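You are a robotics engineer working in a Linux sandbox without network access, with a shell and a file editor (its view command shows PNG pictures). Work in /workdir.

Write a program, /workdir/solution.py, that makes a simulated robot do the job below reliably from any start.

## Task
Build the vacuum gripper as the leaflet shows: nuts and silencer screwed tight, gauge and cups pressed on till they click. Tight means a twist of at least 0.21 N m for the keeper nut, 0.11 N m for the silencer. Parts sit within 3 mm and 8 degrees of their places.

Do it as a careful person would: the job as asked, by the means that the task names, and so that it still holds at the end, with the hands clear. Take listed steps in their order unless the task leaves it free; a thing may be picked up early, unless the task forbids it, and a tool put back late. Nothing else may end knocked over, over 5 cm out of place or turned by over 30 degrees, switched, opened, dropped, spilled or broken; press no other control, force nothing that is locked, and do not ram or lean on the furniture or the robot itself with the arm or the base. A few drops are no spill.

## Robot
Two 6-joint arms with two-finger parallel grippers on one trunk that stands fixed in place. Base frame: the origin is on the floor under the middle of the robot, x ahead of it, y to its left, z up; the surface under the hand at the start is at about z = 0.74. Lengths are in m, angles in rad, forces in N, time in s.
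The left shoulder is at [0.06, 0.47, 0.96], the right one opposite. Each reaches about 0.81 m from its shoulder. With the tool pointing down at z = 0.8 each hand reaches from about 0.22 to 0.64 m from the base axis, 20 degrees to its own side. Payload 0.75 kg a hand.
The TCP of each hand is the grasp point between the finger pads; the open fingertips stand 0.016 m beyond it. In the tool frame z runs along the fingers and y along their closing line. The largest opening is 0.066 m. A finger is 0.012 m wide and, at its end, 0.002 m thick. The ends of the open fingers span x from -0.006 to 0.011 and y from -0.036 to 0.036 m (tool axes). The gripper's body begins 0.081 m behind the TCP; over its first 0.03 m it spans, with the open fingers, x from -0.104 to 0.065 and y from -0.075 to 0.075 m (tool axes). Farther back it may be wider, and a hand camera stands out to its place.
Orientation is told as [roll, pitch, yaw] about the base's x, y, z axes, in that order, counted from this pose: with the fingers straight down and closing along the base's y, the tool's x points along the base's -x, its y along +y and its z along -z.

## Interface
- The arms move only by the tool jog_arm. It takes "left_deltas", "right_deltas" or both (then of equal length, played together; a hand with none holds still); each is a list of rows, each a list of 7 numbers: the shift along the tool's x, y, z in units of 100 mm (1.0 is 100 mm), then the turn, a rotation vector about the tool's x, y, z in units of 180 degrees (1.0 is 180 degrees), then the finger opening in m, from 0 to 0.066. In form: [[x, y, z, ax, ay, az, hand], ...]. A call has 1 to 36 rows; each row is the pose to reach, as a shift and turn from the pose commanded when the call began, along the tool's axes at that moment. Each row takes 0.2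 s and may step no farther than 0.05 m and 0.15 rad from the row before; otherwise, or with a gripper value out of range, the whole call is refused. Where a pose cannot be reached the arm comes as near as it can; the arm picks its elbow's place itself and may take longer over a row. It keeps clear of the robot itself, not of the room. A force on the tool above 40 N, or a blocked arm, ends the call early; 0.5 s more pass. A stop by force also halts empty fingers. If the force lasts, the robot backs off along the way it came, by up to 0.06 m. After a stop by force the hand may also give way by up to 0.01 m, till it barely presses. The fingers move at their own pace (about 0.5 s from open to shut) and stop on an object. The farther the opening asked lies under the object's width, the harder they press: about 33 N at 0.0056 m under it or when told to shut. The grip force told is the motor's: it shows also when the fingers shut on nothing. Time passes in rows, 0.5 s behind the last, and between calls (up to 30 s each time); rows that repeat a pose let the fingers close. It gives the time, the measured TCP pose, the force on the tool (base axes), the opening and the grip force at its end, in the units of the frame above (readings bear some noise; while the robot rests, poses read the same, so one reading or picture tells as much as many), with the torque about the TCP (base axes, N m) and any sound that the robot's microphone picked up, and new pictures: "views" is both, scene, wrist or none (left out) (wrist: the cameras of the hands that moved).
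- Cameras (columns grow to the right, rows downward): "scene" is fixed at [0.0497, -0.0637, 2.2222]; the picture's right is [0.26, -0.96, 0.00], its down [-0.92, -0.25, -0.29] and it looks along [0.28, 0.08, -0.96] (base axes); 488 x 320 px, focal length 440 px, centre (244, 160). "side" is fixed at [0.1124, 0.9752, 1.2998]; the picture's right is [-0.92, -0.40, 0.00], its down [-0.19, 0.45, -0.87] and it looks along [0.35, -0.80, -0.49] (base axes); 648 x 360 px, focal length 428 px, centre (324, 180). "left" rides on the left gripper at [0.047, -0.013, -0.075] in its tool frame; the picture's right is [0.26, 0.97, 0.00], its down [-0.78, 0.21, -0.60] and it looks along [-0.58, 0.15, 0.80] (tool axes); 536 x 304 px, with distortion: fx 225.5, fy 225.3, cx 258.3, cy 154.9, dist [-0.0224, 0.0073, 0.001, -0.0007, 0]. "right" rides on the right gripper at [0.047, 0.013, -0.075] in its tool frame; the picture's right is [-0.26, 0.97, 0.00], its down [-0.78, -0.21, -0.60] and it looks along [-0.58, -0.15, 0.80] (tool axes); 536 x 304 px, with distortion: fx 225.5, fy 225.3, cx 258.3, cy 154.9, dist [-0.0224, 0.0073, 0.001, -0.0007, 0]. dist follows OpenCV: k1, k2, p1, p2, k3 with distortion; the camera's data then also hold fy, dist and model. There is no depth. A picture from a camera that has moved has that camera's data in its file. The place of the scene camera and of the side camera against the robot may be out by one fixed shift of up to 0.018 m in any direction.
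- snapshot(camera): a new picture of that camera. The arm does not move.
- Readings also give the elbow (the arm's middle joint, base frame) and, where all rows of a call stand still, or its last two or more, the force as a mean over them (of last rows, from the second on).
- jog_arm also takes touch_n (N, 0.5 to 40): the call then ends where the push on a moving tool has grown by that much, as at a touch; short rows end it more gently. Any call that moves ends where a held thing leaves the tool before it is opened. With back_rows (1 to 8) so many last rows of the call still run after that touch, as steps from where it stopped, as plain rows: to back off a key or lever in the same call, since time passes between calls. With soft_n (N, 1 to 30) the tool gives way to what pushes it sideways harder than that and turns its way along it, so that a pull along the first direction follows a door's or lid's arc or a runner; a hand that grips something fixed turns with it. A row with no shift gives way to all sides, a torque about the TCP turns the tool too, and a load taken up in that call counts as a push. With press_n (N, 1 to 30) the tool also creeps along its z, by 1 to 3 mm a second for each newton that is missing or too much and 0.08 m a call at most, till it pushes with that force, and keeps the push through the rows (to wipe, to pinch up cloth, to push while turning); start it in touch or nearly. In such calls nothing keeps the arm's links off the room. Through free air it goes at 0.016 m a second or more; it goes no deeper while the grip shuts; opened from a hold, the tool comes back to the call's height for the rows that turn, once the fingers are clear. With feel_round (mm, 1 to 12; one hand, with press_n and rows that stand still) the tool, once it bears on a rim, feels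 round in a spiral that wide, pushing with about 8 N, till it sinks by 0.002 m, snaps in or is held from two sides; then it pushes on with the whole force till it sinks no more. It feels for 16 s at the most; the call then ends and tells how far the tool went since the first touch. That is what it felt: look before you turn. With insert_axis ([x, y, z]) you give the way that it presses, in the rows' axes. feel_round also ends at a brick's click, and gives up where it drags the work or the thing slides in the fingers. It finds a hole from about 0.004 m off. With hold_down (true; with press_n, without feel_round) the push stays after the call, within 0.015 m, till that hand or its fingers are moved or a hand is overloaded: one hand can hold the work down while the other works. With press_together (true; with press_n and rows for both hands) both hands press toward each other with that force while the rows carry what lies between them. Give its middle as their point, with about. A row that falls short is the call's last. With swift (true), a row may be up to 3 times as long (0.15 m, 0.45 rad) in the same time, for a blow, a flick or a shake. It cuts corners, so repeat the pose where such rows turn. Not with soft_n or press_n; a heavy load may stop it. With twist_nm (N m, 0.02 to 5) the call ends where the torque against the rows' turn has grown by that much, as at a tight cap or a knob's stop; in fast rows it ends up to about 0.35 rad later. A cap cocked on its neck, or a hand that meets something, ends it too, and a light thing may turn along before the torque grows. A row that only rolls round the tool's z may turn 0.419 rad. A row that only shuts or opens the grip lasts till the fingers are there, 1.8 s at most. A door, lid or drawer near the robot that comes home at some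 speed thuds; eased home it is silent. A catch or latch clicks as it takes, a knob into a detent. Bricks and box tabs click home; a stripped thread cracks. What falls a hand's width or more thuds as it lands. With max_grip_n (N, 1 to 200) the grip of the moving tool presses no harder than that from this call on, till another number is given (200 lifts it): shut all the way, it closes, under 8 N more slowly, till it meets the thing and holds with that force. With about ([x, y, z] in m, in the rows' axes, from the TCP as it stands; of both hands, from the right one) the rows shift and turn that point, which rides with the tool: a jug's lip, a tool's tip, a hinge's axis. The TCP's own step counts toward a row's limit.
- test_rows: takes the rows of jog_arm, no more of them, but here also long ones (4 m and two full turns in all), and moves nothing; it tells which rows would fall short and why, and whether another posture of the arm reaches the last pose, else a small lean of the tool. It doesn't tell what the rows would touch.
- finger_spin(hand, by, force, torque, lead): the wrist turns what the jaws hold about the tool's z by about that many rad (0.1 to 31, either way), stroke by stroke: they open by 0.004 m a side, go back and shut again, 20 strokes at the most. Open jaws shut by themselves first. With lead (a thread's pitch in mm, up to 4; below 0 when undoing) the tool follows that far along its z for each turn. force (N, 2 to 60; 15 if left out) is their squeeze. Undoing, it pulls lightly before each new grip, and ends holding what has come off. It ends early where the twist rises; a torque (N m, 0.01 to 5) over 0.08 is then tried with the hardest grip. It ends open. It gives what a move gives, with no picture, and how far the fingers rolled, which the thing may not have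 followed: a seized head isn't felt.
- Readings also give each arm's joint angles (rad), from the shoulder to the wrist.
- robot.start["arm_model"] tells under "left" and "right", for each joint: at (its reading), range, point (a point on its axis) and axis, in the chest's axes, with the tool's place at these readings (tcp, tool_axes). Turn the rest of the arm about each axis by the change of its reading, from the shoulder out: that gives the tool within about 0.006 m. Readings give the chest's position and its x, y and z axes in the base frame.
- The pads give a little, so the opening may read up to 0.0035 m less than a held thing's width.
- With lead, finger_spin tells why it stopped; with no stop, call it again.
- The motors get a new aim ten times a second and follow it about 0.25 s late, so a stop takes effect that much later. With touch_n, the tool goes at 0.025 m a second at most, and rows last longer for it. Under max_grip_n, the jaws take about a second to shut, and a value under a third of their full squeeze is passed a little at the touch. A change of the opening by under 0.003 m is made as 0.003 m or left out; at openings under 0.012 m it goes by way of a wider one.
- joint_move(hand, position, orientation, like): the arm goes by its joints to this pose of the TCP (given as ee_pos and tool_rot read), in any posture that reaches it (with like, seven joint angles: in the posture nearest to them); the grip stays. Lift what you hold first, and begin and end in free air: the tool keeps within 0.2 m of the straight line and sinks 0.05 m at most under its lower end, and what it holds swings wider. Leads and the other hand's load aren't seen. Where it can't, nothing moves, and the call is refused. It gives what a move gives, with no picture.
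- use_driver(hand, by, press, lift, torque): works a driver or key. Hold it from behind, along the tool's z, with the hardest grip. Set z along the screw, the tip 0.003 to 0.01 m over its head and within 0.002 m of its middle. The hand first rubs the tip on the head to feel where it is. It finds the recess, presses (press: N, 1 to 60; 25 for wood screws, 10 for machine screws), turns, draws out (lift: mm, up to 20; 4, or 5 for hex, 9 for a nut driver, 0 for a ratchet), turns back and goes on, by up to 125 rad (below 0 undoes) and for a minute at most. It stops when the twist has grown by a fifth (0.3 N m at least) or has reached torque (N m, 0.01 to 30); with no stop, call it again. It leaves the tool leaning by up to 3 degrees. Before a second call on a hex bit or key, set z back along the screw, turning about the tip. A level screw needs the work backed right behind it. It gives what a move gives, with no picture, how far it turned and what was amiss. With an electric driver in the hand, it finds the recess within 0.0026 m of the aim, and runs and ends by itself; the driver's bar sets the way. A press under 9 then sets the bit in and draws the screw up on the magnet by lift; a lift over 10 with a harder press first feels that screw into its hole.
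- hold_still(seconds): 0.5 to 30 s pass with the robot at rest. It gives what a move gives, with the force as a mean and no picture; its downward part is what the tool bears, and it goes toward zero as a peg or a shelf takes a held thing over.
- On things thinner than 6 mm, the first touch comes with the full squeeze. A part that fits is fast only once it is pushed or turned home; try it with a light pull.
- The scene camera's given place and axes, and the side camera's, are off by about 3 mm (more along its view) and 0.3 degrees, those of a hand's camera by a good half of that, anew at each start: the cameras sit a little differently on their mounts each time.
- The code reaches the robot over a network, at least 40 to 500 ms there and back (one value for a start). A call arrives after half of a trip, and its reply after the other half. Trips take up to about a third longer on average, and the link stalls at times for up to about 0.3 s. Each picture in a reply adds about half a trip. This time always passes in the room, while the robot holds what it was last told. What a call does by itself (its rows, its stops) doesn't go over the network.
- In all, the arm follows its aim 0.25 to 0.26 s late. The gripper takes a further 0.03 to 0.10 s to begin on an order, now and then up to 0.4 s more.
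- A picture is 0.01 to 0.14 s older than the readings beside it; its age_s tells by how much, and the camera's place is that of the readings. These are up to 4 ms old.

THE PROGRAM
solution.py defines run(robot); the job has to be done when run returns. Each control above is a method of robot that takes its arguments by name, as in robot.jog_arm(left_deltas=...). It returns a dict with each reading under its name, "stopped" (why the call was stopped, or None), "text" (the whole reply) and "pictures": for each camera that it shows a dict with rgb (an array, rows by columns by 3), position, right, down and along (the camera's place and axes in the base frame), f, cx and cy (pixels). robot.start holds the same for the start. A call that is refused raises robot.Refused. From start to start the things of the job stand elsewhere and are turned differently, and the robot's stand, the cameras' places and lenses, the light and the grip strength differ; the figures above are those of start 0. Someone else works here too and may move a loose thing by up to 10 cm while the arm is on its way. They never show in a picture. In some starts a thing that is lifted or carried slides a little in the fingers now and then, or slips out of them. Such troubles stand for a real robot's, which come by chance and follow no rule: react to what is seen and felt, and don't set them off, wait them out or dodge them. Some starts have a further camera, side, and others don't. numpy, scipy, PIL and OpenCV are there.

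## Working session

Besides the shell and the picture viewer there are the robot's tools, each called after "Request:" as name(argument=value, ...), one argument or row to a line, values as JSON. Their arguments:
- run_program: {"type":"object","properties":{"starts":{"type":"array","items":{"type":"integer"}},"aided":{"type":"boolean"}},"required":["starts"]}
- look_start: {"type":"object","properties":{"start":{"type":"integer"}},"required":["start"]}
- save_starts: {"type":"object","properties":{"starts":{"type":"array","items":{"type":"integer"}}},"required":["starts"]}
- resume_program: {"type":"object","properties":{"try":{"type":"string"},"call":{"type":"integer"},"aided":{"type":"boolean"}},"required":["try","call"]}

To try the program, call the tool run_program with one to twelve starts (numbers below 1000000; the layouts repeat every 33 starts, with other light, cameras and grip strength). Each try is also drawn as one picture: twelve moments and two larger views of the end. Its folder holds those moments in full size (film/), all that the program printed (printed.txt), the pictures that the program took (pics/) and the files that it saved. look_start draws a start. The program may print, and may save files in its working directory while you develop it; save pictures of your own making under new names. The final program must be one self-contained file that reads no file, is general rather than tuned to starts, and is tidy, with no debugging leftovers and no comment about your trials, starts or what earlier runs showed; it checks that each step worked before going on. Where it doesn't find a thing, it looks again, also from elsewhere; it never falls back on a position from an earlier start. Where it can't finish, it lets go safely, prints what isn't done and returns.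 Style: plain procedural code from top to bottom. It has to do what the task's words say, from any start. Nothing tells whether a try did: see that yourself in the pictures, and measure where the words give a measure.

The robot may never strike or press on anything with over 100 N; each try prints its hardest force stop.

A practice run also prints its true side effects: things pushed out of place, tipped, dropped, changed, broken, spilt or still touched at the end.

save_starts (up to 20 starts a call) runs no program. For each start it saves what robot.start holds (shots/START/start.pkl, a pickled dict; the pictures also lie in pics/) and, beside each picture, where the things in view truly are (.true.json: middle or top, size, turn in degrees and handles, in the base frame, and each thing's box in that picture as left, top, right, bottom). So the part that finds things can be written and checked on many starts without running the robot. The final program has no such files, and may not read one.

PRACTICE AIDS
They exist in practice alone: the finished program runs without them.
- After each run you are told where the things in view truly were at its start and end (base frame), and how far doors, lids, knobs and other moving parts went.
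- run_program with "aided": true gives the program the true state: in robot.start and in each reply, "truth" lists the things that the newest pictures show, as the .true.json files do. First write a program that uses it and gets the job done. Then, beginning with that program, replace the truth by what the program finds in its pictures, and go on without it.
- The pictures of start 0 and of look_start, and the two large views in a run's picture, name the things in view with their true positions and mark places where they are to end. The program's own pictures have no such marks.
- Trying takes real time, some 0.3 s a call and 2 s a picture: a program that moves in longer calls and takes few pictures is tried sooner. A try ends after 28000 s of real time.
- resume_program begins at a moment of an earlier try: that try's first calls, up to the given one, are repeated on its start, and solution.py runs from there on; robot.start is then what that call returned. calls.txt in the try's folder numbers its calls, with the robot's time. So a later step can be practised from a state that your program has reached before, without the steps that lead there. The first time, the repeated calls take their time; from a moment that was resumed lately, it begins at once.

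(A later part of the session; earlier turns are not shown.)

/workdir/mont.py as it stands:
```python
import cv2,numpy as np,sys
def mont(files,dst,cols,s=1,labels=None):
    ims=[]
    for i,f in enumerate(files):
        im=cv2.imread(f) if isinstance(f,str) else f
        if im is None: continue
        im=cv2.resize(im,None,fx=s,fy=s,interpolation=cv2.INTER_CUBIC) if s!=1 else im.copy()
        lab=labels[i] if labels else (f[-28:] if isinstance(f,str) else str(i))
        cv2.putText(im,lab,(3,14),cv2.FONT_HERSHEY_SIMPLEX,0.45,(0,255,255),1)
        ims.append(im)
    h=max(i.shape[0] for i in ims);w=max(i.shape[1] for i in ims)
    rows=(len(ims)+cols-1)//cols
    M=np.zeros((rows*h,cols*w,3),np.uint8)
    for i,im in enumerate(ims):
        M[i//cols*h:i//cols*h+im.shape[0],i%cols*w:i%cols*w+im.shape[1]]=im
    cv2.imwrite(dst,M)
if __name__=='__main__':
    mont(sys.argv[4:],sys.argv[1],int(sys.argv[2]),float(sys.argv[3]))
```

```bash
cd /workdir; ls runs | awk -F_ '{print $1}' | uniq -c; for f in $(ls -d runs/02[0-8]*/notes.txt runs/03[12]*/notes.txt 2>/dev/null); do awk -v f=$f '/^ *[0-9.]* *[0-9.]* *PLAN|PLAN/{k=$0} /TOP/{print f, $0}' $f | head -3; done | head -20; grep -m3 -B25 TOP runs/032_start429/notes.txt | cut -c1-200 | head -90
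```

```text
      1 003
      1 004
      2 005
      1 006
      3 007
      2 008
      1 009
      3 010
      3 011
      3 012
      3 013
      3 014
      1 015
      1 016
      1 017
      1 018
      3 019
     11 020
     12 021
      3 022
      6 023
      1 024
     12 025
     12 026
     12 027
     12 028
     12 029
     12 030
      4 031
      4 032
     12 033
      1 035
     12 036
runs/022_start123/notes.txt  464/716 #311 STOP stopped in row 1 (left hand): the force on the tool passed its limit at 44 N (the readings are from after the stop); the commanded pose is now the measured one
runs/023_start125/notes.txt  153/161 #86 TOP 3.1 False
runs/023_start125/notes.txt  239/294 #143 TOP -0.5 False
runs/023_start125/notes.txt  312/424 #194 TOP 0.4 False
runs/023_start126/notes.txt  118/123 #76 TOP -2.1 False
runs/023_start126/notes.txt  183/213 #131 TOP 0.1 False
runs/023_start126/notes.txt  243/319 #187 TOP 0.7 False
runs/023_start127/notes.txt  175/174 #91 TOP -1.5 False
runs/023_start127/notes.txt  256/303 #147 TOP -0.6 False
runs/023_start127/notes.txt  318/415 #196 TOP -0.5 False
runs/023_start128/notes.txt  119/122 #72 TOP -0.2 False
runs/023_start128/notes.txt  185/211 #123 TOP 1.2 False
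runs/023_start128/notes.txt  241/314 #177 TOP 0.4 False
runs/023_start129/notes.txt  143/151 #97 TOP -2.6 False
runs/023_start129/notes.txt  208/261 #158 TOP 0.1 False
runs/023_start129/notes.txt  266/367 #212 TOP 1.3 False
runs/023_start130/notes.txt  128/130 #82 TOP -1.4 False
runs/023_start130/notes.txt  198/231 #140 STOP stopped in row 1 (left hand): the force on the tool passed its limit at 41 N (the readings are from after the stop); the commanded pose is now the measured one
runs/023_start130/notes.txt  198/231 #140 TOP -0.1 False
runs/025_start132/notes.txt  162/198 #96 TOP 1.6 False
  58/68 #24 scene nut 0.87 [513 -110 740] 1.0
  58/68 #24 scene nut 0.85 [446 -297 740] 1.0
  58/68 #24 scene gauge 0.96 [621 186 740] 1.0
  58/68 #24 scene silencer 0.97 [353 179 740] 1.0
  58/68 #24 scene filter 0.88 [463 297 740] 1.0
  58/68 #24 scene filter 0.88 [628 320 740] 1.0
  58/68 #24 scene filter 0.83 [457 505 740] 1.0
  58/68 #24 scene filter 0.72 [331 132 740] 1.0
  58/69 #24 scene stem 0.95 [321 71 740] 1.0
  58/69 #24 scene stem 0.89 [393 407 740] 1.0
  58/69 #24 scene stem 0.88 [571 582 740] 1.0
  58/69 #24 scene stem 0.86 [277 506 740] 1.0
  65/77 #26   part nut m0.75 n75 s2 c0.65 up1.00
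  65/77 #26 approach nut miss [-3.8 0.5 -45.4] turn 3.0 off [-5.5 0.1 -1.3]
  67/80 #28   part nut m0.67 n81 s1 c0.44 up1.00
  67/80 #28 approach nut miss [-0 0.2 -16.2] turn 3.0 off [-4.6 -0.3 -0.6]
  69/83 #30   part nut m0.67 n93 s0 c0.24 up1.00
  69/83 #30 approach nut miss [-0.8 -0.1 -1] turn 13.0 off [-4.8 -0.5 0.2]
  70/86 #32   part nut m0.65 n92 s0 c0.23 up1.00
  70/86 #32 approach nut miss [0.5 -0 0.8] turn 17.0 off [-5.3 -0.3 -0.1]
  72/88 #33 closed 28.4
  74/91 #35   held m0.54 n53 s0 | m0.57 n53 s0 |  [-0.1 -0.1 0.5][-0 -0 -0]
  81/105 #37   held m0.46 n44 s1 | m0.49 n47 s1 |  [-0.4 0.3 0.5][-0 -0 -0]
  84/109 #39 set down [518 -431.2 752.4] [499 -866 8] F [-9.0, 2.0, 6.0] M [0.05, 0.08, 0.02] op 28.4 
  86/113 #42   part nut m0.63 n93 s1 c0.64 up-0.00
  93/120 #44 TOPPLED nut [('[508 -102]', 0), ('[528 -432]', 90)]
--
 212/306 #107 scene cup 0.97 [379 -405 740] 1.0
 212/306 #107 scene cup 0.97 [668 -326 740] 1.0
 212/306 #107 scene cartridge 0.94 [498 401 740] 1.0
 212/307 #107 scene nut 0.88 [511 -108 740] 1.0
 212/307 #107 scene gauge 0.96 [621 186 740] 1.0
 212/307 #107 scene silencer 0.96 [353 179 740] 1.0
 212/307 #107 scene filter 0.89 [463 297 740] 1.0
 212/307 #107 scene filter 0.88 [628 320 740] 1.0
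 212/307 #107 scene filter 0.85 [457 505 740] 1.0
 212/307 #107 scene filter 0.76 [331 132 740] 1.0
 212/308 #107 scene stem 0.95 [321 71 740] 1.0
 212/308 #107 scene stem 0.90 [571 584 740] 1.0
 212/308 #107 scene stem 0.90 [392 407 740] 1.0
 212/308 #107 scene stem 0.86 [277 507 740] 1.0
 222/316 #109   part cup m0.96 n85 s2 c0.68 up1.00
 222/316 #109 approach cup miss [-2.3 1.2 -48.6] turn 9.0 off [-3.1 1.6 -1.6]
 224/319 #111   part cup m0.96 n96 s1 c0.61 up1.00
 224/319 #111 approach cup miss [1 0.9 -15.8] turn 8.0 off [-2.5 1.2 -1.9]
 226/322 #113   part cup m0.95 n112 s0 c0.54 up1.00
 226/322 #113 approach cup miss [-0.8 -0 0] turn 15.0 off [-2.6 1.5 -1.1]
 228/325 #114 closed 46.0
 229/327 #116   held m0.96 n88 s1 | m0.97 n84 s0 |  [-0.6 0.1 0.5][0 -0 0]
 234/332 #118   held m0.97 n88 s0 | m0.97 n86 s0 |  [0 -0.1 0.1][0 0 0]
 238/336 #120 set down [586.7 -446.7 746.5] [-412 -718 560] F [-1.0, -0.0, 7.0] M [-0.05, 0.4, 0.1] op 46.0 
 240/339 #123   part cup m0.64 n105 s3 c0.66 up0.57
 246/343 #125 TOPPLED cup [('[600 92]', 0), ('[667 -318]', 0), ('[583 -451]', 53), ('[527 -261]', 0)]
--
 351/492 #188 scene cartridge 0.94 [498 401 740] 1.0
 351/492 #188 scene nut 0.88 [509 -110 740] 1.0
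 351/493 #188 scene gauge 0.96 [621 186 740] 1.0
 351/493 #188 scene silencer 0.96 [353 179 740] 1.0
 351/493 #188 scene filter 0.89 [463 297 740] 1.0
 351/493 #188 scene filter 0.86 [628 320 740] 1.0
 351/493 #188 scene filter 0.83 [457 505 740] 1.0
 351/493 #188 scene filter 0.75 [331 132 740] 1.0
 351/493 #188 scene stem 0.95 [321 71 740] 1.0
 351/493 #188 scene stem 0.90 [571 584 740] 1.0
 351/493 #188 scene stem 0.90 [391 407 740] 1.0
 351/493 #188 scene stem 0.85 [277 505 740] 1.0
 360/501 #190   part stem m0.82 n121 s3 c0.83 up1.00
 360/501 #190 approach stem miss [6.5 2.2 -46.2] turn 9.0 off [4.4 3.2 1]
 362/505 #192   part stem m0.83 n150 s1 c0.66 up1.00
 362/505 #192 approach stem miss [-1.7 1.1 -18.2] turn 17.0 off [4.7 3.2 1.8]
 365/508 #194   part stem m0.84 n175 s0 c0.53 up1.00
 365/508 #194 approach stem miss [-0.2 -1.2 1.7] turn 12.0 off [4.5 2.9 2.2]
 366/511 #196   part stem m0.81 n167 s0 c0.59 up1.00
 366/511 #196 approach stem miss [-0.2 1 0.4] turn 13.0 off [4.9 3 1.9]
 368/513 #197 closed 20.3
 369/516 #199   held m0.79 n82 s1 | m0.80 n83 s1 |  [0.5 0.6 0.2][-1 2 -0]
 376/526 #201   held m0.68 n70 s0 | m0.72 n75 s0 |  [-0.1 0.2 0.1][-2 0 -2]
 379/531 #203 set down [406.8 443.7 757.2] [-170 -978 -119] F [-8.0, 4.0, 13.0] M [-0.18, 0.13, -0.04] op 20.3 
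 381/534 #206   part stem m0.74 n146 s5 c0.31 up-0.11
 385/539 #208 TOPPLED stem [('[276 515]', 0), ('[570 592]', 0), ('[403 423]', 97), ('[319 80]', 0)]
```

```bash
cd /workdir; grep -n -A75 "PLAN cartridge" runs/023_start125/notes.txt | grep -v scene | cut -c1-190 | head -120
```

```text
48:  66/60 #24 PLAN cartridge [0 -118] left True 1.74 lean 35 from [362 231 740] to [489 -63 775]
49-  75/66 #26   part cartridge m0.78 n71 s1 c0.64 up1.00
50-  75/66 #26 approach cartridge miss [-3.6 -0.8 -44.5] turn 8.0 off [-2.7 -2.3 0.4]
51-  78/68 #28   part cartridge m0.83 n104 s1 c0.94 up1.00
52-  78/68 #28 approach cartridge miss [-0.4 -1.8 -17.1] turn 4.0 off [-3.3 -2.8 0.4]
53-  80/71 #30   part cartridge m0.85 n108 s0 c0.95 up1.00
54-  80/71 #30 approach cartridge miss [0.8 -1.1 -1.5] turn 14.0 off [-3.2 -2.7 0.5]
55-  83/73 #32   part cartridge m0.88 n110 s0 c0.94 up1.00
56-  83/73 #32 approach cartridge miss [-0.2 0.7 0.2] turn 16.0 off [-3.2 -2.4 0.2]
57-  85/75 #33 closed 16.7
58-  87/79 #35   held m0.93 n68 s0 | m0.94 n68 s0 |  [0.2 0.2 -0.4][0 2 -0]
59-  94/86 #37   held m0.89 n64 s0 | m0.90 n65 s0 |  [0.1 0.1 -0][0 1 -0]
60-  94/86 #37 offer m0.74 n157 s2 miss [-0 2.2 -37.7] turn [1 -4 0] TRUE [485 -70] foot 812.0 tilt 0 yaw 40.0
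61-  96/90 #39   held m0.86 n61 s1 | m0.88 n63 s0 |  [0.1 -0.1 -0.8][0 2 -0]
62-  96/90 #39 offer m0.76 n149 s0 miss [0.6 0.5 -25.6] turn [-0 -7 0] TRUE [484 -68] foot 800.0 tilt 0 yaw 40.0
63-  99/93 #41   held m0.90 n66 s1 | m0.90 n66 s0 |  [0.2 -0 -0.5][0 2 -0]
64-  99/93 #41 offer m0.79 n154 s2 miss [-0.1 -0.6 -19.3] turn [-2 -10 0] TRUE [485 -67] foot 794.0 tilt 0 yaw 40.0
65- 101/96 #43   held m0.86 n62 s0 | m0.88 n64 s0 |  [0 -0 -0][-0 1 0]
66- 101/97 #43 offer m0.78 n151 s2 miss [0.7 -0.8 -19.7] turn [-8 -14 0] TRUE [484 -67] foot 794.0 tilt 0 yaw 40.0
67- 103/101 #45   held m0.85 n60 s0 | m0.85 n61 s0 |  [-0.1 0 0.2][0 0 -0]
68- 103/101 #45 offer m0.76 n150 s2 miss [-0.6 1.2 -21.5] turn [-8 -13 0] TRUE [486 -69] foot 796.0 tilt 0 yaw 40.0
69- 106/104 #47   held m0.93 n66 s0 | m0.93 n67 s0 |  [-0 -0.1 0.1][0 0 -0]
70- 106/104 #47 offer m0.78 n149 s3 miss [0.1 -1.5 -18.6] turn [-14 -19 0] TRUE [485 -66] foot 793.0 tilt 1 yaw 40.0
71- 108/107 #49   held m0.90 n65 s0 | m0.90 n65 s0 |  [0 0.1 -0.1][-0 0 0]
72- 108/108 #49 offer m0.79 n153 s1 miss [0.5 -0.3 -19.7] turn [-14 -19 0] TRUE [485 -68] foot 794.0 tilt 1 yaw 40.0
73- 110/109 #50 entered 14.5 18.0 F [-10.0, 12.0, 1.0] M [0.14, 0.17, 0.0] op 16.3 
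74- 112/110 #51 entered 14.5 15.7 F [5.0, -5.0, 8.0] M [0.34, 0.29, 0.0] op 16.3 
75- 113/112 #52 press 3.0 h 16.2 d [0.3 -0.3 -0][-6 -7 0] F [-3.0, 4.0, 2.0] M [-0.26, -0.23, -0.04] op 16.3 
76- 114/113 #53 press 5.8 h 14.9 d [-0 0.1 -0][-3 -4 0] F [3.0, -6.0, 6.0] M [0.0, 0.1, 0.04] op 16.3 
77- 115/114 #54 press 7.0 h 14.6 d [-1.2 -0.4 -0][-1 -4 -2] F [-0.0, 1.0, 6.0] M [-0.17, -0.25, 0.03] op 16.3 
78- 116/115 #55 press 9.9 h 15.2 d [-0.1 0.2 -0][-1 -3 0] F [-4.0, 5.0, 9.0] M [-0.34, -0.26, 0.05] op 16.3 
79- 117/117 #56 press 13.4 h 15.7 d [-0.5 -0.1 -0][-2 -1 -1] F [-1.0, -0.0, 11.0] M [-0.37, -0.3, -0.03] op 16.3 
80- 118/118 #57 press 16.0 h 9.2 d [-2 2.2 0][10 7 -2] F [9.0, -12.0, 16.0] M [0.08, 0.2, 0.01] op 16.7 
81- 120/119 #58 press 15.0 h 9.8 d [-2.1 2 0][8 9 -4] F [-8.0, 11.0, 16.0] M [-0.05, -0.09, 0.01] op 16.7 
82- 121/120 #59 press 16.0 h 8.4 d [-2.4 2 0][9 11 -4] F [-10.0, 13.0, 19.0] M [0.08, 0.02, 0.02] op 16.7 
83- 122/121 #60 press 16.0 h 7.1 d [-1.2 1.2 0][15 12 -5] F [-10.0, 12.0, 20.0] M [-0.04, 0.05, -0.01] op 16.7 
84- 123/123 #61 press 16.0 h 6.5 d [-1.1 0.6 0][20 14 -5] F [-14.0, 18.0, 21.0] M [0.0, 0.04, -0.02] op 16.7 
85- 124/124 #62 press 16.0 h 6.1 d [-0.1 0.4 0][17 10 -1] F [-7.0, 7.0, 19.0] M [0.31, 0.25, 0.0] op 16.7 
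86- 125/126 #63 press 16.0 h 6.1 d [0.4 -0.4 0][14 7 -2] F [-3.0, 3.0, 18.0] M [0.23, 0.14, -0.02] op 16.3 
87- 126/127 #64 press 16.0 h 4.7 d [0.2 -0.1 0][14 10 -3] F [-2.0, 2.0, 18.0] M [0.24, 0.16, 0.0] op 16.3 
88- 128/129 #65 press 16.0 h 4.8 d [0.3 -0.3 0][13 10 -3] F [-4.0, 4.0, 18.0] M [0.25, 0.27, 0.02] op 16.3 
89- 129/130 #66 press 16.0 h 2.2 d [0.6 -0.6 0][13 6 -2] F [2.0, -3.0, 16.0] M [0.19, 0.16, 0.01] op 16.3 
90- 130/134 #67 press 15.9 h 0.2 d [0.5 -0.4 0][12 8 -4] F [4.0, -5.0, 16.0] M [0.16, 0.11, 0.0] op 16.3 
91- 134/141 #71   part cartridge m0.82 n70 s3 c0.71 up1.00
92- 134/141 #71 SEATED cartridge [0.2 -0.1 6.8] TRUE [485 -68] foot 781.0 tilt 0 yaw 41.0
93- 140/145 #74 press 6.0 h 7.2 d [-0 0.1 -0][-2 -4 -1] F [3.0, -5.0, 8.0] M [0.09, 0.04, 0.01] op 0.0 
94- 141/146 #75 press 9.1 h 7.1 d [-0.6 0.4 0][1 1 -0] F [-1.0, 1.0, 10.0] M [-0.27, -0.13, 0.01] op 0.0 
95- 142/147 #76 press 12.5 h 5.8 d [-0.8 0.6 0][2 2 -0] F [-3.0, 2.0, 14.0] M [-0.1, -0.02, 0.04] op 0.0 
96- 143/149 #77 press 13.6 h 6.1 d [-0.1 1.1 0][9 0 -1] F [-8.0, 10.0, 15.0] M [-0.18, -0.05, -0.02] op 0.0 
97- 144/151 #78 press 17.5 h 5.6 d [-0 1.4 0][10 -1 -1] F [5.0, -5.0, 20.0] M [0.2, 0.17, 0.01] op 0.0 
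98- 145/152 #79 press 19.4 h 3.4 d [-0.5 2 0][13 1 -1] F [-1.0, 2.0, 22.0] M [-0.19, -0.15, -0.01] op 0.0 
99- 146/153 #80 press 19.7 h 4.7 d [0.1 1.2 0][13 3 0] F [-8.0, 10.0, 21.0] M [-0.23, -0.09, 0.0] op 0.0 
100- 147/154 #81 press 24.2 h 2.7 d [-0.1 1.6 0][16 8 -6] F [-6.0, 8.0, 23.0] M [-0.3, -0.24, 0.05] op 0.0 
101- 148/156 #82 press 24.7 h 2.6 d [-1.1 1 0][16 8 -6] F [-2.0, 2.0, 26.0] M [0.1, 0.15, 0.01] op 0.0 
102- 150/157 #83 press 29.6 h 2.6 d [-0.9 1.1 0][18 7 -7] F [-2.0, 2.0, 29.0] M [-0.05, 0.07, -0.01] op 0.0 
103- 151/158 #84 press 31.0 h 2.6 d [-0.7 0.9 0][17 12 -1] F [0.0, -0.0, 30.0] M [0.03, 0.14, -0.05] op 0.0 
104- 152/160 #85 press 31.0 h 2.6 d [0.1 1.6 0][19 10 -4] F [3.0, -4.0, 31.0] M [0.13, 0.12, 0.07] op 0.0 
105- 153/161 #86 TOP 3.1 False
106- 156/165 #89   part cartridge m0.86 n67 s1 c0.58 up1.00
107- 156/165 #89 SEATED cartridge [-0.2 -0 1.9] TRUE [485 -67] foot 776.0 tilt 3 yaw 41.0
108- 156/165 #89 BUILT cartridge [0 -118]
```

```bash
cd /workdir; cat > tight.py <<'E'
import re,glob,sys
for f in sorted(glob.glob('runs/0[23]*/notes.txt')):
    L=open(f).read().split('\n');kind=None;out=[];seq=[]
    for l in L:
        m=re.search(r'PLAN (\w+) \[(.*?)\] (\w+) (\w+)',l)
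        if m: kind=m[1];arm=m[3][0];seq=[]
        m=re.search(r'press ([\d.]+) h (-?[\d.]+).*F \[(.*?)\]',l)
        if m: seq.append((float(m[1]),float(m[2]),float(m[3].split(',')[2])))
        if 'sway' in l: seq.append('s')
        if ' TOP ' in l and kind in('cartridge','filter'):
            s=[x for x in seq if x!='s'];k=max([i for i in range(1,len(s)) if s[i][0]<s[i-1][0]-4]+[0]);s=s[k:]
            # force at which it got within 1 mm of the end
            end=s[-1][1];i=next(i for i,x in enumerate(s) if x[1]<end+1.0)
            out.append('%s%s %.0f>%.1f@%.0f/%.0f%s'%(kind[0],arm,s[0][1],end,s[i][0],s[i][2],'s'*seq.count('s')));seq=[]
    if out: print(f[5:17],' | '.join(out))
E
python tight.py | cut -c1-260
```

```text
023_start125 cl 7>2.6@19/22 | fl 0>-1.6@9/9 | fl 10>-1.6@10/12 | fl 1>-0.9@7/11 | fl -0>-1.3@9/12
023_start126 cl -1>-1.4@6/7 | fl 1>-0.1@9/12 | fl 7>0.2@21/24 | fl 0>-0.5@6/9 | fl 1>-0.0@6/2
023_start127 cl -1>-3.3@18/23 | fl -2>-1.8@6/11 | fl -0>-1.7@5/6 | fl -0>-1.5@7/9
023_start128 cl -0>-1.7@9/13 | fl 1>0.1@14/16 | fl 2>-0.6@11/9 | fl 1>-0.3@9/14 | fl 2>-0.3@23/19
023_start129 cl -1>-2.6@14/18 | fl 5>-0.5@19/22 | fl -1>-0.4@6/8 | fl 0>-0.2@6/9 | fl -0>0.2@6/1
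023_start130 cr -2>-1.0@6/5 | fl 2>-0.1@27/35 | fl 0>0.5@6/6 | fl 0>0.2@6/14 | fl 0>-0.0@6/10
025_start132 cl 14>0.5@19/22s | fl 1>0.4@6/2sss | fl 12>0.5@8/16s | fl 0>0.5@6/2s | fl 11>0.0@8/11ss
025_start142 cl 18>1.3@11/12s | fl -0>0.2@6/6s | fl 2>0.2@17/17sss | fl 2>0.1@5/9s | fl 0>0.1@6/-0s
025_start143 cr 1>-1.2@12/16ss | fl 1>1.6@6/4ss | fl 0>-0.5@6/9ss | fl 0>-0.1@6/12s | fl 0>-0.6@6/11ss
025_start144 cl 1>-1.0@20/18ss | fl 2>0.3@23/32ss | fl 1>-0.5@9/13s | fl 0>0.1@6/10s | fl 3>-0.8@12/17s
025_start149 cl 11>-0.1@27/14s | fl -1>0.0@6/3s | fl -0>-0.4@6/4s | fl 4>-0.9@23/26ss
025_start150 cr 8>-0.8@24/29s | fl 7>-0.3@27/16sss | fr -1>-1.4@6/8s | fl 6>0.2@23/23s | fl 3>2.8@6/2
025_start151 cl 10>1.3@18/20s | fl 0>0.5@6/8s | fl 5>0.8@27/16s | fl 6>1.3@20/25s | fl 7>0.3@18/22s
025_start152 cl 10>-0.9@27/14ss | fl 1>-1.7@16/19s | fl 1>-1.3@18/18s | fl 4>-0.6@16/20s
025_start156 cr -2>-2.7@6/14s | fl 5>-0.3@24/24s | fl 7>0.2@27/20sss | fl 3>-0.7@17/21 | fl -0>0.6@6/2s
025_start158 cl 2>-0.5@18/20s | fl -1>-1.9@6/8sss | fl -0>-2.0@8/11ss | fl 6>-0.7@27/25s | fl 0>0.4@6/6ss
025_start160 cl 10>-0.7@27/15ss | fl -1>-2.5@24/23ss | fl 0>-1.9@18/20s | fl 2>-0.7@14/18s | fl 0>-0.8@8/11s
025_start164 cr 5>-2.3@24/23ss | fl 3>-1.7@13/14s | fr 4>-2.1@27/24sss | fl -0>-0.2@6/2ss | fr -0>-0.7@6/6s
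026_start166 cl -1>-0.4@4/8s | fl 5>-1.1@23/22s | fl -1>-2.3@13/15s | fl 0>-1.0@15/17s | fl -0>-0.5@4/8s
026_start167 cl 0>-1.1@16/17s | fl -2>-3.4@10/14ss | fl 1>-2.1@20/22ss | fl -1>-1.4@4/10sss | fl 6>-1.3@27/16ss
026_start168 cr 0>-0.4@4/7ss | fl 2>0.3@7/10s | fl 6>0.6@22/24s | fl 2>0.1@8/13s | fl 4>-0.4@20/21ss
026_start169 cl 8>1.3@14/15 | fl -0>-3.3@10/12ss | fr 3>0.3@16/18s | fl -1>-1.9@10/13ss | fl 10>-2.7@27/30s
026_start170 cl 4>0.8@16/17s | fl 2>-0.5@19/22ss | fl 0>0.5@4/5ss | fl 6>0.1@24/25ss | fl 0>0.3@4/-0ss
026_start171 cr -0>-1.2@4/9s | fl 0>0.3@4/13s | fl 1>0.0@7/10sss | fl 3>-0.3@9/17s | fl 4>-0.4@27/15sss
026_start172 cl 4>1.3@14/10ss | fl 3>-0.1@21/20s | fl 1>0.2@4/4s | fl 0>0.6@4/1s | fl 0>-2.4@27/18s | fl -0>-1.5@6/5ss
026_start173 cl 6>-0.7@27/14s | fl -0>-1.6@9/9ss | fl 2>-0.9@20/23sss | fl -0>-0.4@4/5s | fl 0>-0.3@4/11ss
026_start174 cl 1>-1.1@9/13s | fl -0>-1.4@4/9s | fl 2>-1.7@9/12s | fl 1>-1.4@9/12s | fl 4>-1.8@20/23s
026_start177 cl 2>0.3@12/15s | cl -0>0.4@4/1s | fl 2>1.9@4/9s | fl 8>1.1@24/26s | fl 1>0.6@4/4s | fl 1>-1.5@10/14s
026_start182 cl 0>0.1@4/4s | fl 2>1.1@4/-1s | fl 0>-0.1@4/6s | fl 6>-0.3@25/25ss | fl 7>0.7@19/20s
026_start185 cl 11>-0.3@27/16s | fl -1>-1.8@4/6s | fr 1>-0.1@3/8s | fl 2>-0.9@13/15ss | fl 1>-1.3@15/16ss
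027_start178 cr 1>1.3@4/7s | fl -1>-1.5@4/6s | fl 2>-1.9@15/17s | fl 6>-2.0@27/28sss | fl 0>-1.1@7/5ss
027_start179 cl 2>0.1@14/17s | fl 0>0.2@4/10sss | fl 0>1.1@4/-1s | fl 4>0.5@15/19s | fl -0>-0.7@4/7s
027_start180 cr 11>-0.6@26/25s | fl 1>0.1@4/8ss | fl 6>-0.9@27/30s | fl 6>0.7@26/23s | fl -1>-0.1@4/4s
027_start181 cl 2>0.3@10/16ss | fl 1>-0.3@10/17ss | fl 4>-1.2@20/22s | fl 5>-0.9@27/15ss | fl -0>-1.2@4/6s
027_start186 cl 2>-1.4@16/15s | fl 2>-1.1@19/17ss | fl 4>-2.0@20/23s | fl 0>-1.0@14/15s | fl -0>-1.1@4/1s
027_start187 cr -0>-2.3@16/17s | fl -0>0.7@4/1s | fl 1>0.4@6/7s | fl 1>0.1@7/14s | fl 6>-0.1@20/20ss
027_start188 cr 5>-0.4@10/12s | fr -0>-1.1@4/-0ss | fr 4>-1.5@22/24s | fl 0>-0.1@4/2s | fr 1>-1.1@10/16s
027_start190 cr 12>0.5@23/27s | fl 1>1.3@4/12s | fr 1>-1.0@20/20ss | fl 2>-0.7@9/18s | fl 6>-0.6@27/15ss
027_start199 cl 3>-2.4@24/24s | fl -2>-3.4@4/5ss | fl -1>-2.9@27/17s | fl -1>-0.9@4/13s | fl 0>0.1@4/13s
027_start202 cl 14>11.5@19/21ss | cl 11>-0.3@23/22ss | fl 11>-1.5@7/7s | fr 0>-0.1@4/8s | fl -0>-0.1@4/7s | fr 0>-1.3@3/7ss
027_start206 cl 14>-0.2@18/20ss | fl 1>-0.2@9/16s | fl 1>0.0@4/9ss | fl -1>-0.5@4/0ss | fl 0>0.2@4/1s
027_start207 cl 6>0.7@21/22s | fl 1>1.1@4/7s | fl 8>0.5@20/23s | fl 7>0.8@16/20s | fl 1>0.0@13/16s
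028_start210 cr 0>0.5@4/13s | fl 2>-0.8@27/23s | fl 1>0.3@4/5s | fl -0>-0.5@4/6s | fl 1>-1.9@8/13s
028_start212 cl 14>6.8@27/2s | cl 15>-0.5@11/18s | fl -1>0.1@4/1ss | fl 1>1.4@4/-0s | fl 6>-0.5@20/22s | fl -0>-0.4@4/1s
028_start214 cl 11>-1.0@27/13ss | fl 0>-0.4@4/7s | fl 1>-0.8@7/8ss | fl 1>-1.0@5/8ss | fl -1>-0.8@4/8s
028_start219 cl 2>0.3@18/18ss | fl 0>-1.2@17/16s | fl 6>-1.2@19/22ss | fl -1>-0.7@4/7s | fl -1>-0.9@4/6s
028_start220 cr 1>-1.2@10/12s | fl 1>-0.9@8/4s | fl 3>-1.0@27/16ss | fl 0>-0.1@4/2ss | fl -0>0.4@4/7s
028_start224 cl 2>-0.8@10/11s | fl 6>-1.2@27/26sss | fl 0>-1.4@9/10s | fl 4>-0.2@18/18s | fl 5>-0.7@20/21s
028_start226 cl 2>-1.1@22/19sss | fl -2>-1.1@4/12s | fl 1>-1.2@7/12s | fl -0>-0.3@4/9s | fl 0>0.1@4/4s | fl -0>-1.0@4/6s
028_start229 cr -1>-0.4@4/9s | fl 1>0.5@4/8s | fl 1>-0.4@6/9s | fl -0>-0.9@4/1ss | fl 1>-0.5@3/7s
028_start232 cl 0>-1.4@8/15s | fl 4>-1.0@19/21s | fl -1>-1.7@17/16s | fl -1>-1.4@4/0ss | fl 0>-0.2@4/-1ss
028_start235 cl 1>-0.9@13/15s | fl -2>-3.7@9/11ss | fr 6>-0.6@19/21s | fl -1>-1.5@4/6s | fr 2>-1.0@15/15s
028_start239 cl -0>-0.9@4/4s | fl 1>-1.1@13/15ss | fl 4>-0.8@13/14s | fl -0>-0.5@4/4s | fl 6>-1.0@22/21s
028_start240 cl -1>-1.1@4/5s | fl 2>-0.3@11/17s | fl 0>0.0@4/0ss | fl 5>-0.6@25/23s | fl 5>-0.9@19/21s
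```

```bash
cd /workdir; for s in 512 517 519 522; do echo == $s; cat runs/036_start$s/printed.txt; done; python - <<'E'
import glob,re,cv2,numpy as np
for s in (519,522,517):
    F=sorted(glob.glob('/workdir/runs/036_start%d/pics/*.png'%s),key=lambda f:int(re.search(r'pics/(\d+)',f)[1]))
    o=[]
    for f in F:
        if 'scene' in f or 'side' in f: o.append('S');continue
        im=cv2.imread(f).astype(float);c=im[60:140,230:290].reshape(-1,3)
        fr=((c[:,2]>1.5*c[:,1])&(c[:,1]>1.25*c[:,0])).mean()
        if fr>0.35:o.append(re.search(r'pics/(\d+_.)',f)[1])
    print(s,' '.join(o))
E
```

```text
== 512
Trying again: the filter is not as it was seen.
Trying again: the bar is not seen.
Trying again: the bar has moved.
The vacuum gripper is built.
== 517
Trying again: the bar does not go into its place.
Trying again: the bar does not go into its place.
Trying again: the bar does not go into its place.
Trying again: the bar slipped.
Trying again: the bar slipped.
Trying again: the bar does not go into its place.
The vacuum gripper is built.
== 519
Trying again: the bar does not go into its place.
The vacuum gripper is built.
== 522
Trying again: the bar does not go into its place.
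Trying again: the bar does not go into its place.
Trying again: the bar does not go into its place.
Trying again: the bar does not go into its place.
The vacuum gripper is built.
519 S S S S S S S 502_l 504_l 506_l 509_l 511_l 514_l 516_l 518_l 520_l 522_l 526_l 538_l 552_r 554_r 556_r 558_r 560_r 565_r 568_r S 582_l 584_l 586_l 588_l 591_l 593_l 595_l 597_l 599_l 601_l 603_l 622_l S 670_l 682_l 687_l 693_l 698_l 703_l 709_l 716_l 722_l 763_r 767_r 771_l 773_l 775_l 777_l 780_l 784_l 787_l 791_l 794_l 797_l 800_l 803_l 809_l 815_l S S S
522 S S S S S S S 481_l 483_l 485_l 488_l 490_l 492_l 494_l 496_l 502_l 516_l 519_r 522_r 524_r 526_r 528_r 531_r 533_r 538_r 542_l 544_l 546_l 549_l 551_l 553_l 555_l 557_l 559_l 561_l 564_l 566_l 572_l S 577_l 579_l 581_l 584_l 586_l 588_l 590_l 592_l 594_l 597_l 599_l 605_l S 610_l 612_l 614_l 617_l 619_l 621_l 623_l 625_l 629_l 632_l 634_l 640_l S 645_l 647_l 649_l 651_l 654_l 656_l 658_l 660_l 662_l 664_l 666_l 668_l 688_l 690_l 695_l S 700_l 702_l 704_l 706_l 709_l 711_l 713_l 715_l 717_l 733_l S 783_l 793_l 795_l 797_l 803_l 808_l 813_l 819_l 824_l 832_l 838_l 872_r 875_l 877_l 879_l 881_l 883_l 885_l 888_l 891_l 895_l 898_l 901_l 904_l 908_l 911_l 916_l 922_l S S S
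517 S S S S S S S 470_r 472_r 474_r 477_r 480_r 482_r 484_r 486_r 488_r 491_r 494_r 496_r 501_r S 506_r 508_r 510_r 513_r 515_r 517_r 519_r 521_r 524_r 527_r 532_r S 537_r 539_r 541_r 544_r 546_r 548_r 550_r 552_r 554_r 556_r 559_r S 567_r 569_r 571_r 574_r 576_r 578_r 580_r 582_r 596_r 599_r 601_r 603_r 605_r S 613_r 615_r 617_r 620_r 622_r 624_r 626_r 630_r 633_r 635_r 640_r S 646_r 648_r 650_r 653_r 655_r 657_r 659_r 661_r 663_r 665_r 667_r 686_r S 700_r 702_r 704_r 706_r 712_r 721_r 723_r 728_r 734_r 739_r 745_r 751_r 756_r 762_r 778_r 780_r 782_r 784_r 794_r 804_r 806_r 810_r 814_r 818_r 821_r 824_r 828_r 831_r 836_r 842_r S S S
```

```bash
cd /workdir; diff src_c/i_fit.py src/i_fit.py; cat sol_dev.py; sed -n '/def dev_run/,$p' core.py | head -60; grep -h -B22 -A16 "TIP" runs/035_start507/notes.txt 2>/dev/null | cut -c1-170 | head -120
```

```text
15c15
<     show(view, [(kind["model"], T)] + ([(world["built"], found["T"])] if found else []), "offer")  # dev
---
>     show(view, [(kind["model"], T)] + ([(built_shapes(), found["T"])] if found else []), "offer")  # dev
76a77,86
> def catches(arm, onto):
>     """Lowers a held bar till the tool is at onto; gives whether it has tipped in the fingers, as it does when caught at one end."""
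>     before = arm["in hand"]
>     if height_over(arm, onto) > 0.002:
>         press(arm, onto, 3.0, PUSH["loose"], -0.001)
>     sight_held(look(arm))
>     say("TIP", mm(apart(before, arm["in hand"])[1], 0), "h", mm(height_over(arm, onto)))  # dev
>     return apart(before, arm["in hand"])[1] > 0.035
> 
> 
80c90
<     joint, entry = part["kind"]["joint"], part["kind"]["entry"]
---
>     joint, entry, bar = part["kind"]["joint"], part["kind"]["entry"], not part["kind"]["round"]
86,87c96,99
<             if joint in ("loose", "thread") and height_over(arm, home) > height + 0.004:
<                 break
---
>         if bar and catches(arm, shifted(home, height * UP)):
>             return False
>         if bar or (joint in ("loose", "thread") and height_over(arm, home) > height + 0.004):
>             break
149c161
<     """Brings the held part into its seat and lets it go there."""
---
>     """Brings the held part into its seat and lets it go there. A bar gets one try only, since drawing it off may take a stem along."""
152c164
<     for attempt in range(3):
---
>     for attempt in range(3 if kind["round"] else 1):
import sys
sys.path.insert(0,'/workdir')
from dev import dev_run
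def run(robot): dev_run(robot,real=11000)
1268/2138 #108 approach bar miss [0.3 -0.6 0.5] turn 17.0 off [2.5 -1.5 1.4]
1270/2140 #109 closed 35.7
1272/2143 #111   held m0.84 n126 s2 | m0.85 n127 s1 |  [-0.3 -0.3 0.6][-2 -1 -2]
1278/2159 #113   held m0.81 n121 s0 | m0.81 n122 s0 |  [0 -0 -0.1][-2 -1 -1]
1278/2159 #113 offer m0.84 n75 s2 miss [-2.5 -0.4 -69.1] turn [-6 13 -2] TRUE [346 2] foot 858.0 tilt 1 yaw -90.0
1280/2162 #115   held m0.80 n119 s1 | m0.80 n120 s0 |  [-0.2 -0.1 0.2][-1 -2 -1]
1280/2163 #115 offer m0.77 n99 s3 miss [1.7 2.3 -61.3] turn [7 -8 -8] TRUE [342 0] foot 849.0 tilt 1 yaw -90.0
1281/2167 #117   held m0.78 n116 s0 | m0.80 n117 s0 |  [-0 0.1 0.1][-1 -1 -0]
1281/2167 #117 offer m0.84 n78 s1 miss [-0.7 -0.7 -63.1] turn [-2 -0 4] TRUE [345 2] foot 852.0 tilt 0 yaw -90.0
1283/2172 #119   held m0.80 n118 s0 | m0.80 n118 s0 |  [0.2 0.1 -0.2][-1 1 1]
1283/2172 #119 offer m0.78 n102 s1 miss [-0.5 0.2 -47.3] turn [-16 10 12] TRUE [345 2] foot 835.0 tilt 1 yaw -91.0
1285/2177 #121   held m0.81 n119 s0 | m0.81 n120 s0 |  [-0 0.1 -0.1][-1 1 0]
1285/2177 #121 offer m0.72 n91 s1 miss [0.5 -1 -37.9] turn [-13 8 13] TRUE [344 3] foot 826.0 tilt 1 yaw -91.0
1287/2180 #123   held m0.78 n115 s0 | m0.79 n115 s1 |  [-0.1 0 -0][-1 1 0]
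1287/2180 #123 offer m0.70 n95 s1 miss [1.1 1.5 -37.6] turn [-2 2 13] TRUE [344 1] foot 826.0 tilt 0 yaw -91.0
1289/2183 #125   held m0.78 n116 s0 | m0.78 n116 s0 |  [0.1 0.1 -0.2][-0 1 1]
1289/2184 #125 offer m0.76 n98 s2 miss [-0.9 0.1 -38.9] turn [-4 3 13] TRUE [345 2] foot 828.0 tilt 0 yaw -91.0
1290/2187 #127   held m0.81 n120 s0 | m0.81 n120 s0 |  [0 0 -0.1][-1 -0 -0]
1290/2187 #127 offer m0.73 n97 s2 miss [0.4 0.4 -38.8] turn [-0 0 11] TRUE [344 2] foot 827.0 tilt 0 yaw -91.0
1293/2196 #128 entered 29.0 33.0 F [-0.0, -2.0, 4.0] M [-0.08, 0.2, 0.0] op 35.7 
1294/2202 #129 press 3.0 h -0.2 d [-1.9 -1.9 -0][-5 6 -4] F [-7.0, -12.0, -1.0] M [0.13, -0.16, 0.02] op 35.7 
1295/2211 #131   held m0.77 n114 s7 | m0.85 n124 s0 |  [-0.9 0.4 -1.1][-0 -9 3]
1295/2211 #131 TIP 9.0 h 0.5
1296/2218 #132 press 3.0 h 23.7 d [-0.8 -1.2 -0][-7 4 -1] F [-7.0, -13.0, -2.0] M [0.13, -0.14, 0.02] op 35.7 
1297/2222 #133 press 2.0 h 21.2 d [0.1 0.2 -0][-4 2 -1] F [-5.0, -10.0, 2.0] M [-0.29, 0.07, 0.04] op 35.7 
1298/2229 #134 press 1.9 h 19.0 d [0.2 0.3 -0][-2 1 -2] F [1.0, 3.0, 3.0] M [-0.21, 0.09, 0.0] op 35.7 
1298/2235 #135 press 2.3 h 15.1 d [0.2 -0.6 -0][-2 -2 -2] F [3.0, 2.0, 1.0] M [-0.2, 0.05, 0.01] op 35.7 
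1299/2243 #136 press 1.3 h 12.2 d [1.4 -1.1 -0][-2 4 -6] F [-6.0, -12.0, 2.0] M [-0.12, 0.0, 0.01] op 35.7 
1300/2249 #137 press 0.8 h 10.6 d [1.4 -1.1 -0][-3 4 -5] F [-6.0, -12.0, 2.0] M [-0.23, 0.12, 0.0] op 35.7 
1301/2255 #138 press 1.7 h 9.5 d [1.5 -1 -0][-3 4 -7] F [-2.0, -7.0, 5.0] M [-0.36, 0.19, 0.02] op 35.7 
1302/2263 #139 press 3.1 h 7.0 d [0.7 -0.9 -0][-6 4 -9] F [0.0, -4.0, 4.0] M [-0.29, 0.17, 0.0] op 35.7 
1303/2268 #140 press 3.1 h 2.7 d [0.9 -1 -0][-8 4 -9] F [-4.0, -13.0, 1.0] M [-0.28, 0.12, -0.03] op 35.7 
1304/2277 #141 press 2.1 h 1.0 d [0.6 -0.7 -0][-7 -1 -8] F [3.0, -2.0, 13.0] M [-0.23, 0.21, -0.01] op 35.7 
1304/2286 #142 press 3.0 h 1.0 d [0.3 -0.5 -0][-6 0 -7] F [-6.0, -19.0, 7.0] M [-0.11, 0.02, -0.01] op 35.7 
1305/2292 #143 press 5.8 h 1.0 d [0.3 -0.5 -0][-6 0 -7] F [-3.0, -11.0, 12.0] M [-0.17, 0.17, 0.01] op 35.7 
1306/2300 #144 press 8.0 h 1.0 d [0.3 -0.5 -0][-6 0 -7] F [-7.0, -17.0, 12.0] M [0.1, 0.05, 0.02] op 35.7 
1307/2305 #145 press 8.0 h 1.6 d [0.4 -0.3 -0][-6 0 -7] F [-6.0, -16.0, 11.0] M [0.06, 0.04, 0.0] op 35.7 
1310/2322 #149   part bar m0.92 n96 s1 c0.70 up1.00
1310/2322 #149 SEATED bar [-0.1 -0.9 1.3] TRUE [345 2] foot 790.0 tilt 0 yaw -91.0
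```

```bash
cd /workdir; python - <<'E'
import cv2,sys,glob
from mont import mont
def m(s,ns,dst):
    P='/workdir/runs/036_start%d/pics/'%s
    mont([(255*(cv2.imread(glob.glob(P+'%03d_*.png'%n)[0])/255.)**0.75).astype('uint8') for n in ns],dst,3,1,['%d %d'%(s,n) for n in ns])
m(522,[559,561,564,566,572,592,594,597,599,625,629,632],'/workdir/v/m.png')
m(517,[486,488,491,494,496,519,521,524,527,552,554,556],'/workdir/v/m2.png')
E
cat dev.py | head -90
```

```text
"""development helpers: logging robot"""
from core import *
import core,pickle,time
class Enough(BaseException): pass
class Logged:
    def __init__(s,robot,sim=1e9,real=1e9,built=99):
        s.r=robot;s.start=robot.start;s.Refused=robot.Refused;s.f=open('log.pkl','wb');s.n=0;s.tag='';s.put('start',{},robot.start);s.lim=sim,real,built;s.t0=time.time();s.last=robot.start;s.t=0
    def put(s,name,kw,r):
        st={a['name']:dict({k:np.copy(a[k]) for k in('command','way','offsets','mount')},held=a['held'] and a['held']['kind']['name'],inhand=a.get('in hand')) for a in world.get('arms',[])}
        parts=[(p['kind']['name'],p['T'],p['seen'],p['built'],p.get('fast')) for p in world.get('parts',[])]
        pickle.dump(dict(n=s.n,call=name,kw=kw,r=r,tag=s.tag,arms=st,plate=world.get('plate'),parts=parts,errors=world.get('errors'),guess=world.get('plate guess'),doubt=world.get('doubt') if name=='snapshot' else None),s.f);s.f.flush();s.n+=1
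    def __getattr__(s,name):
        def call(**kw):
            if s.t>s.lim[0] or time.time()-s.t0>s.lim[1] or sum(p['built'] for p in world.get('parts',[]))>=s.lim[2]: raise Enough
            r=getattr(s.r,name)(**kw);s.put(name,kw,r);s.last=r;s.t=r.get('time_s',s.t);return r
        return call
def dev_run(robot,**kw):
    R=Logged(robot,**kw)
    try: core.run(R)
    except Enough: print('cut')
    except Exception as e:
        import traceback;say(traceback.format_exc());print('CRASH',repr(e),traceback.extract_tb(e.__traceback__)[-1].name)
    print('built',sum(p['built'] for p in world.get('parts',[])),'sim %.0f real %.0f calls %d'%(R.t,time.time()-R.t0,R.n))
def load(run,s):
    out=[]
    with open(f'/workdir/runs/{run}_start{s}/log.pkl','rb') as f:
        while True:
            try: out.append(pickle.load(f))
            except Exception: return out
```

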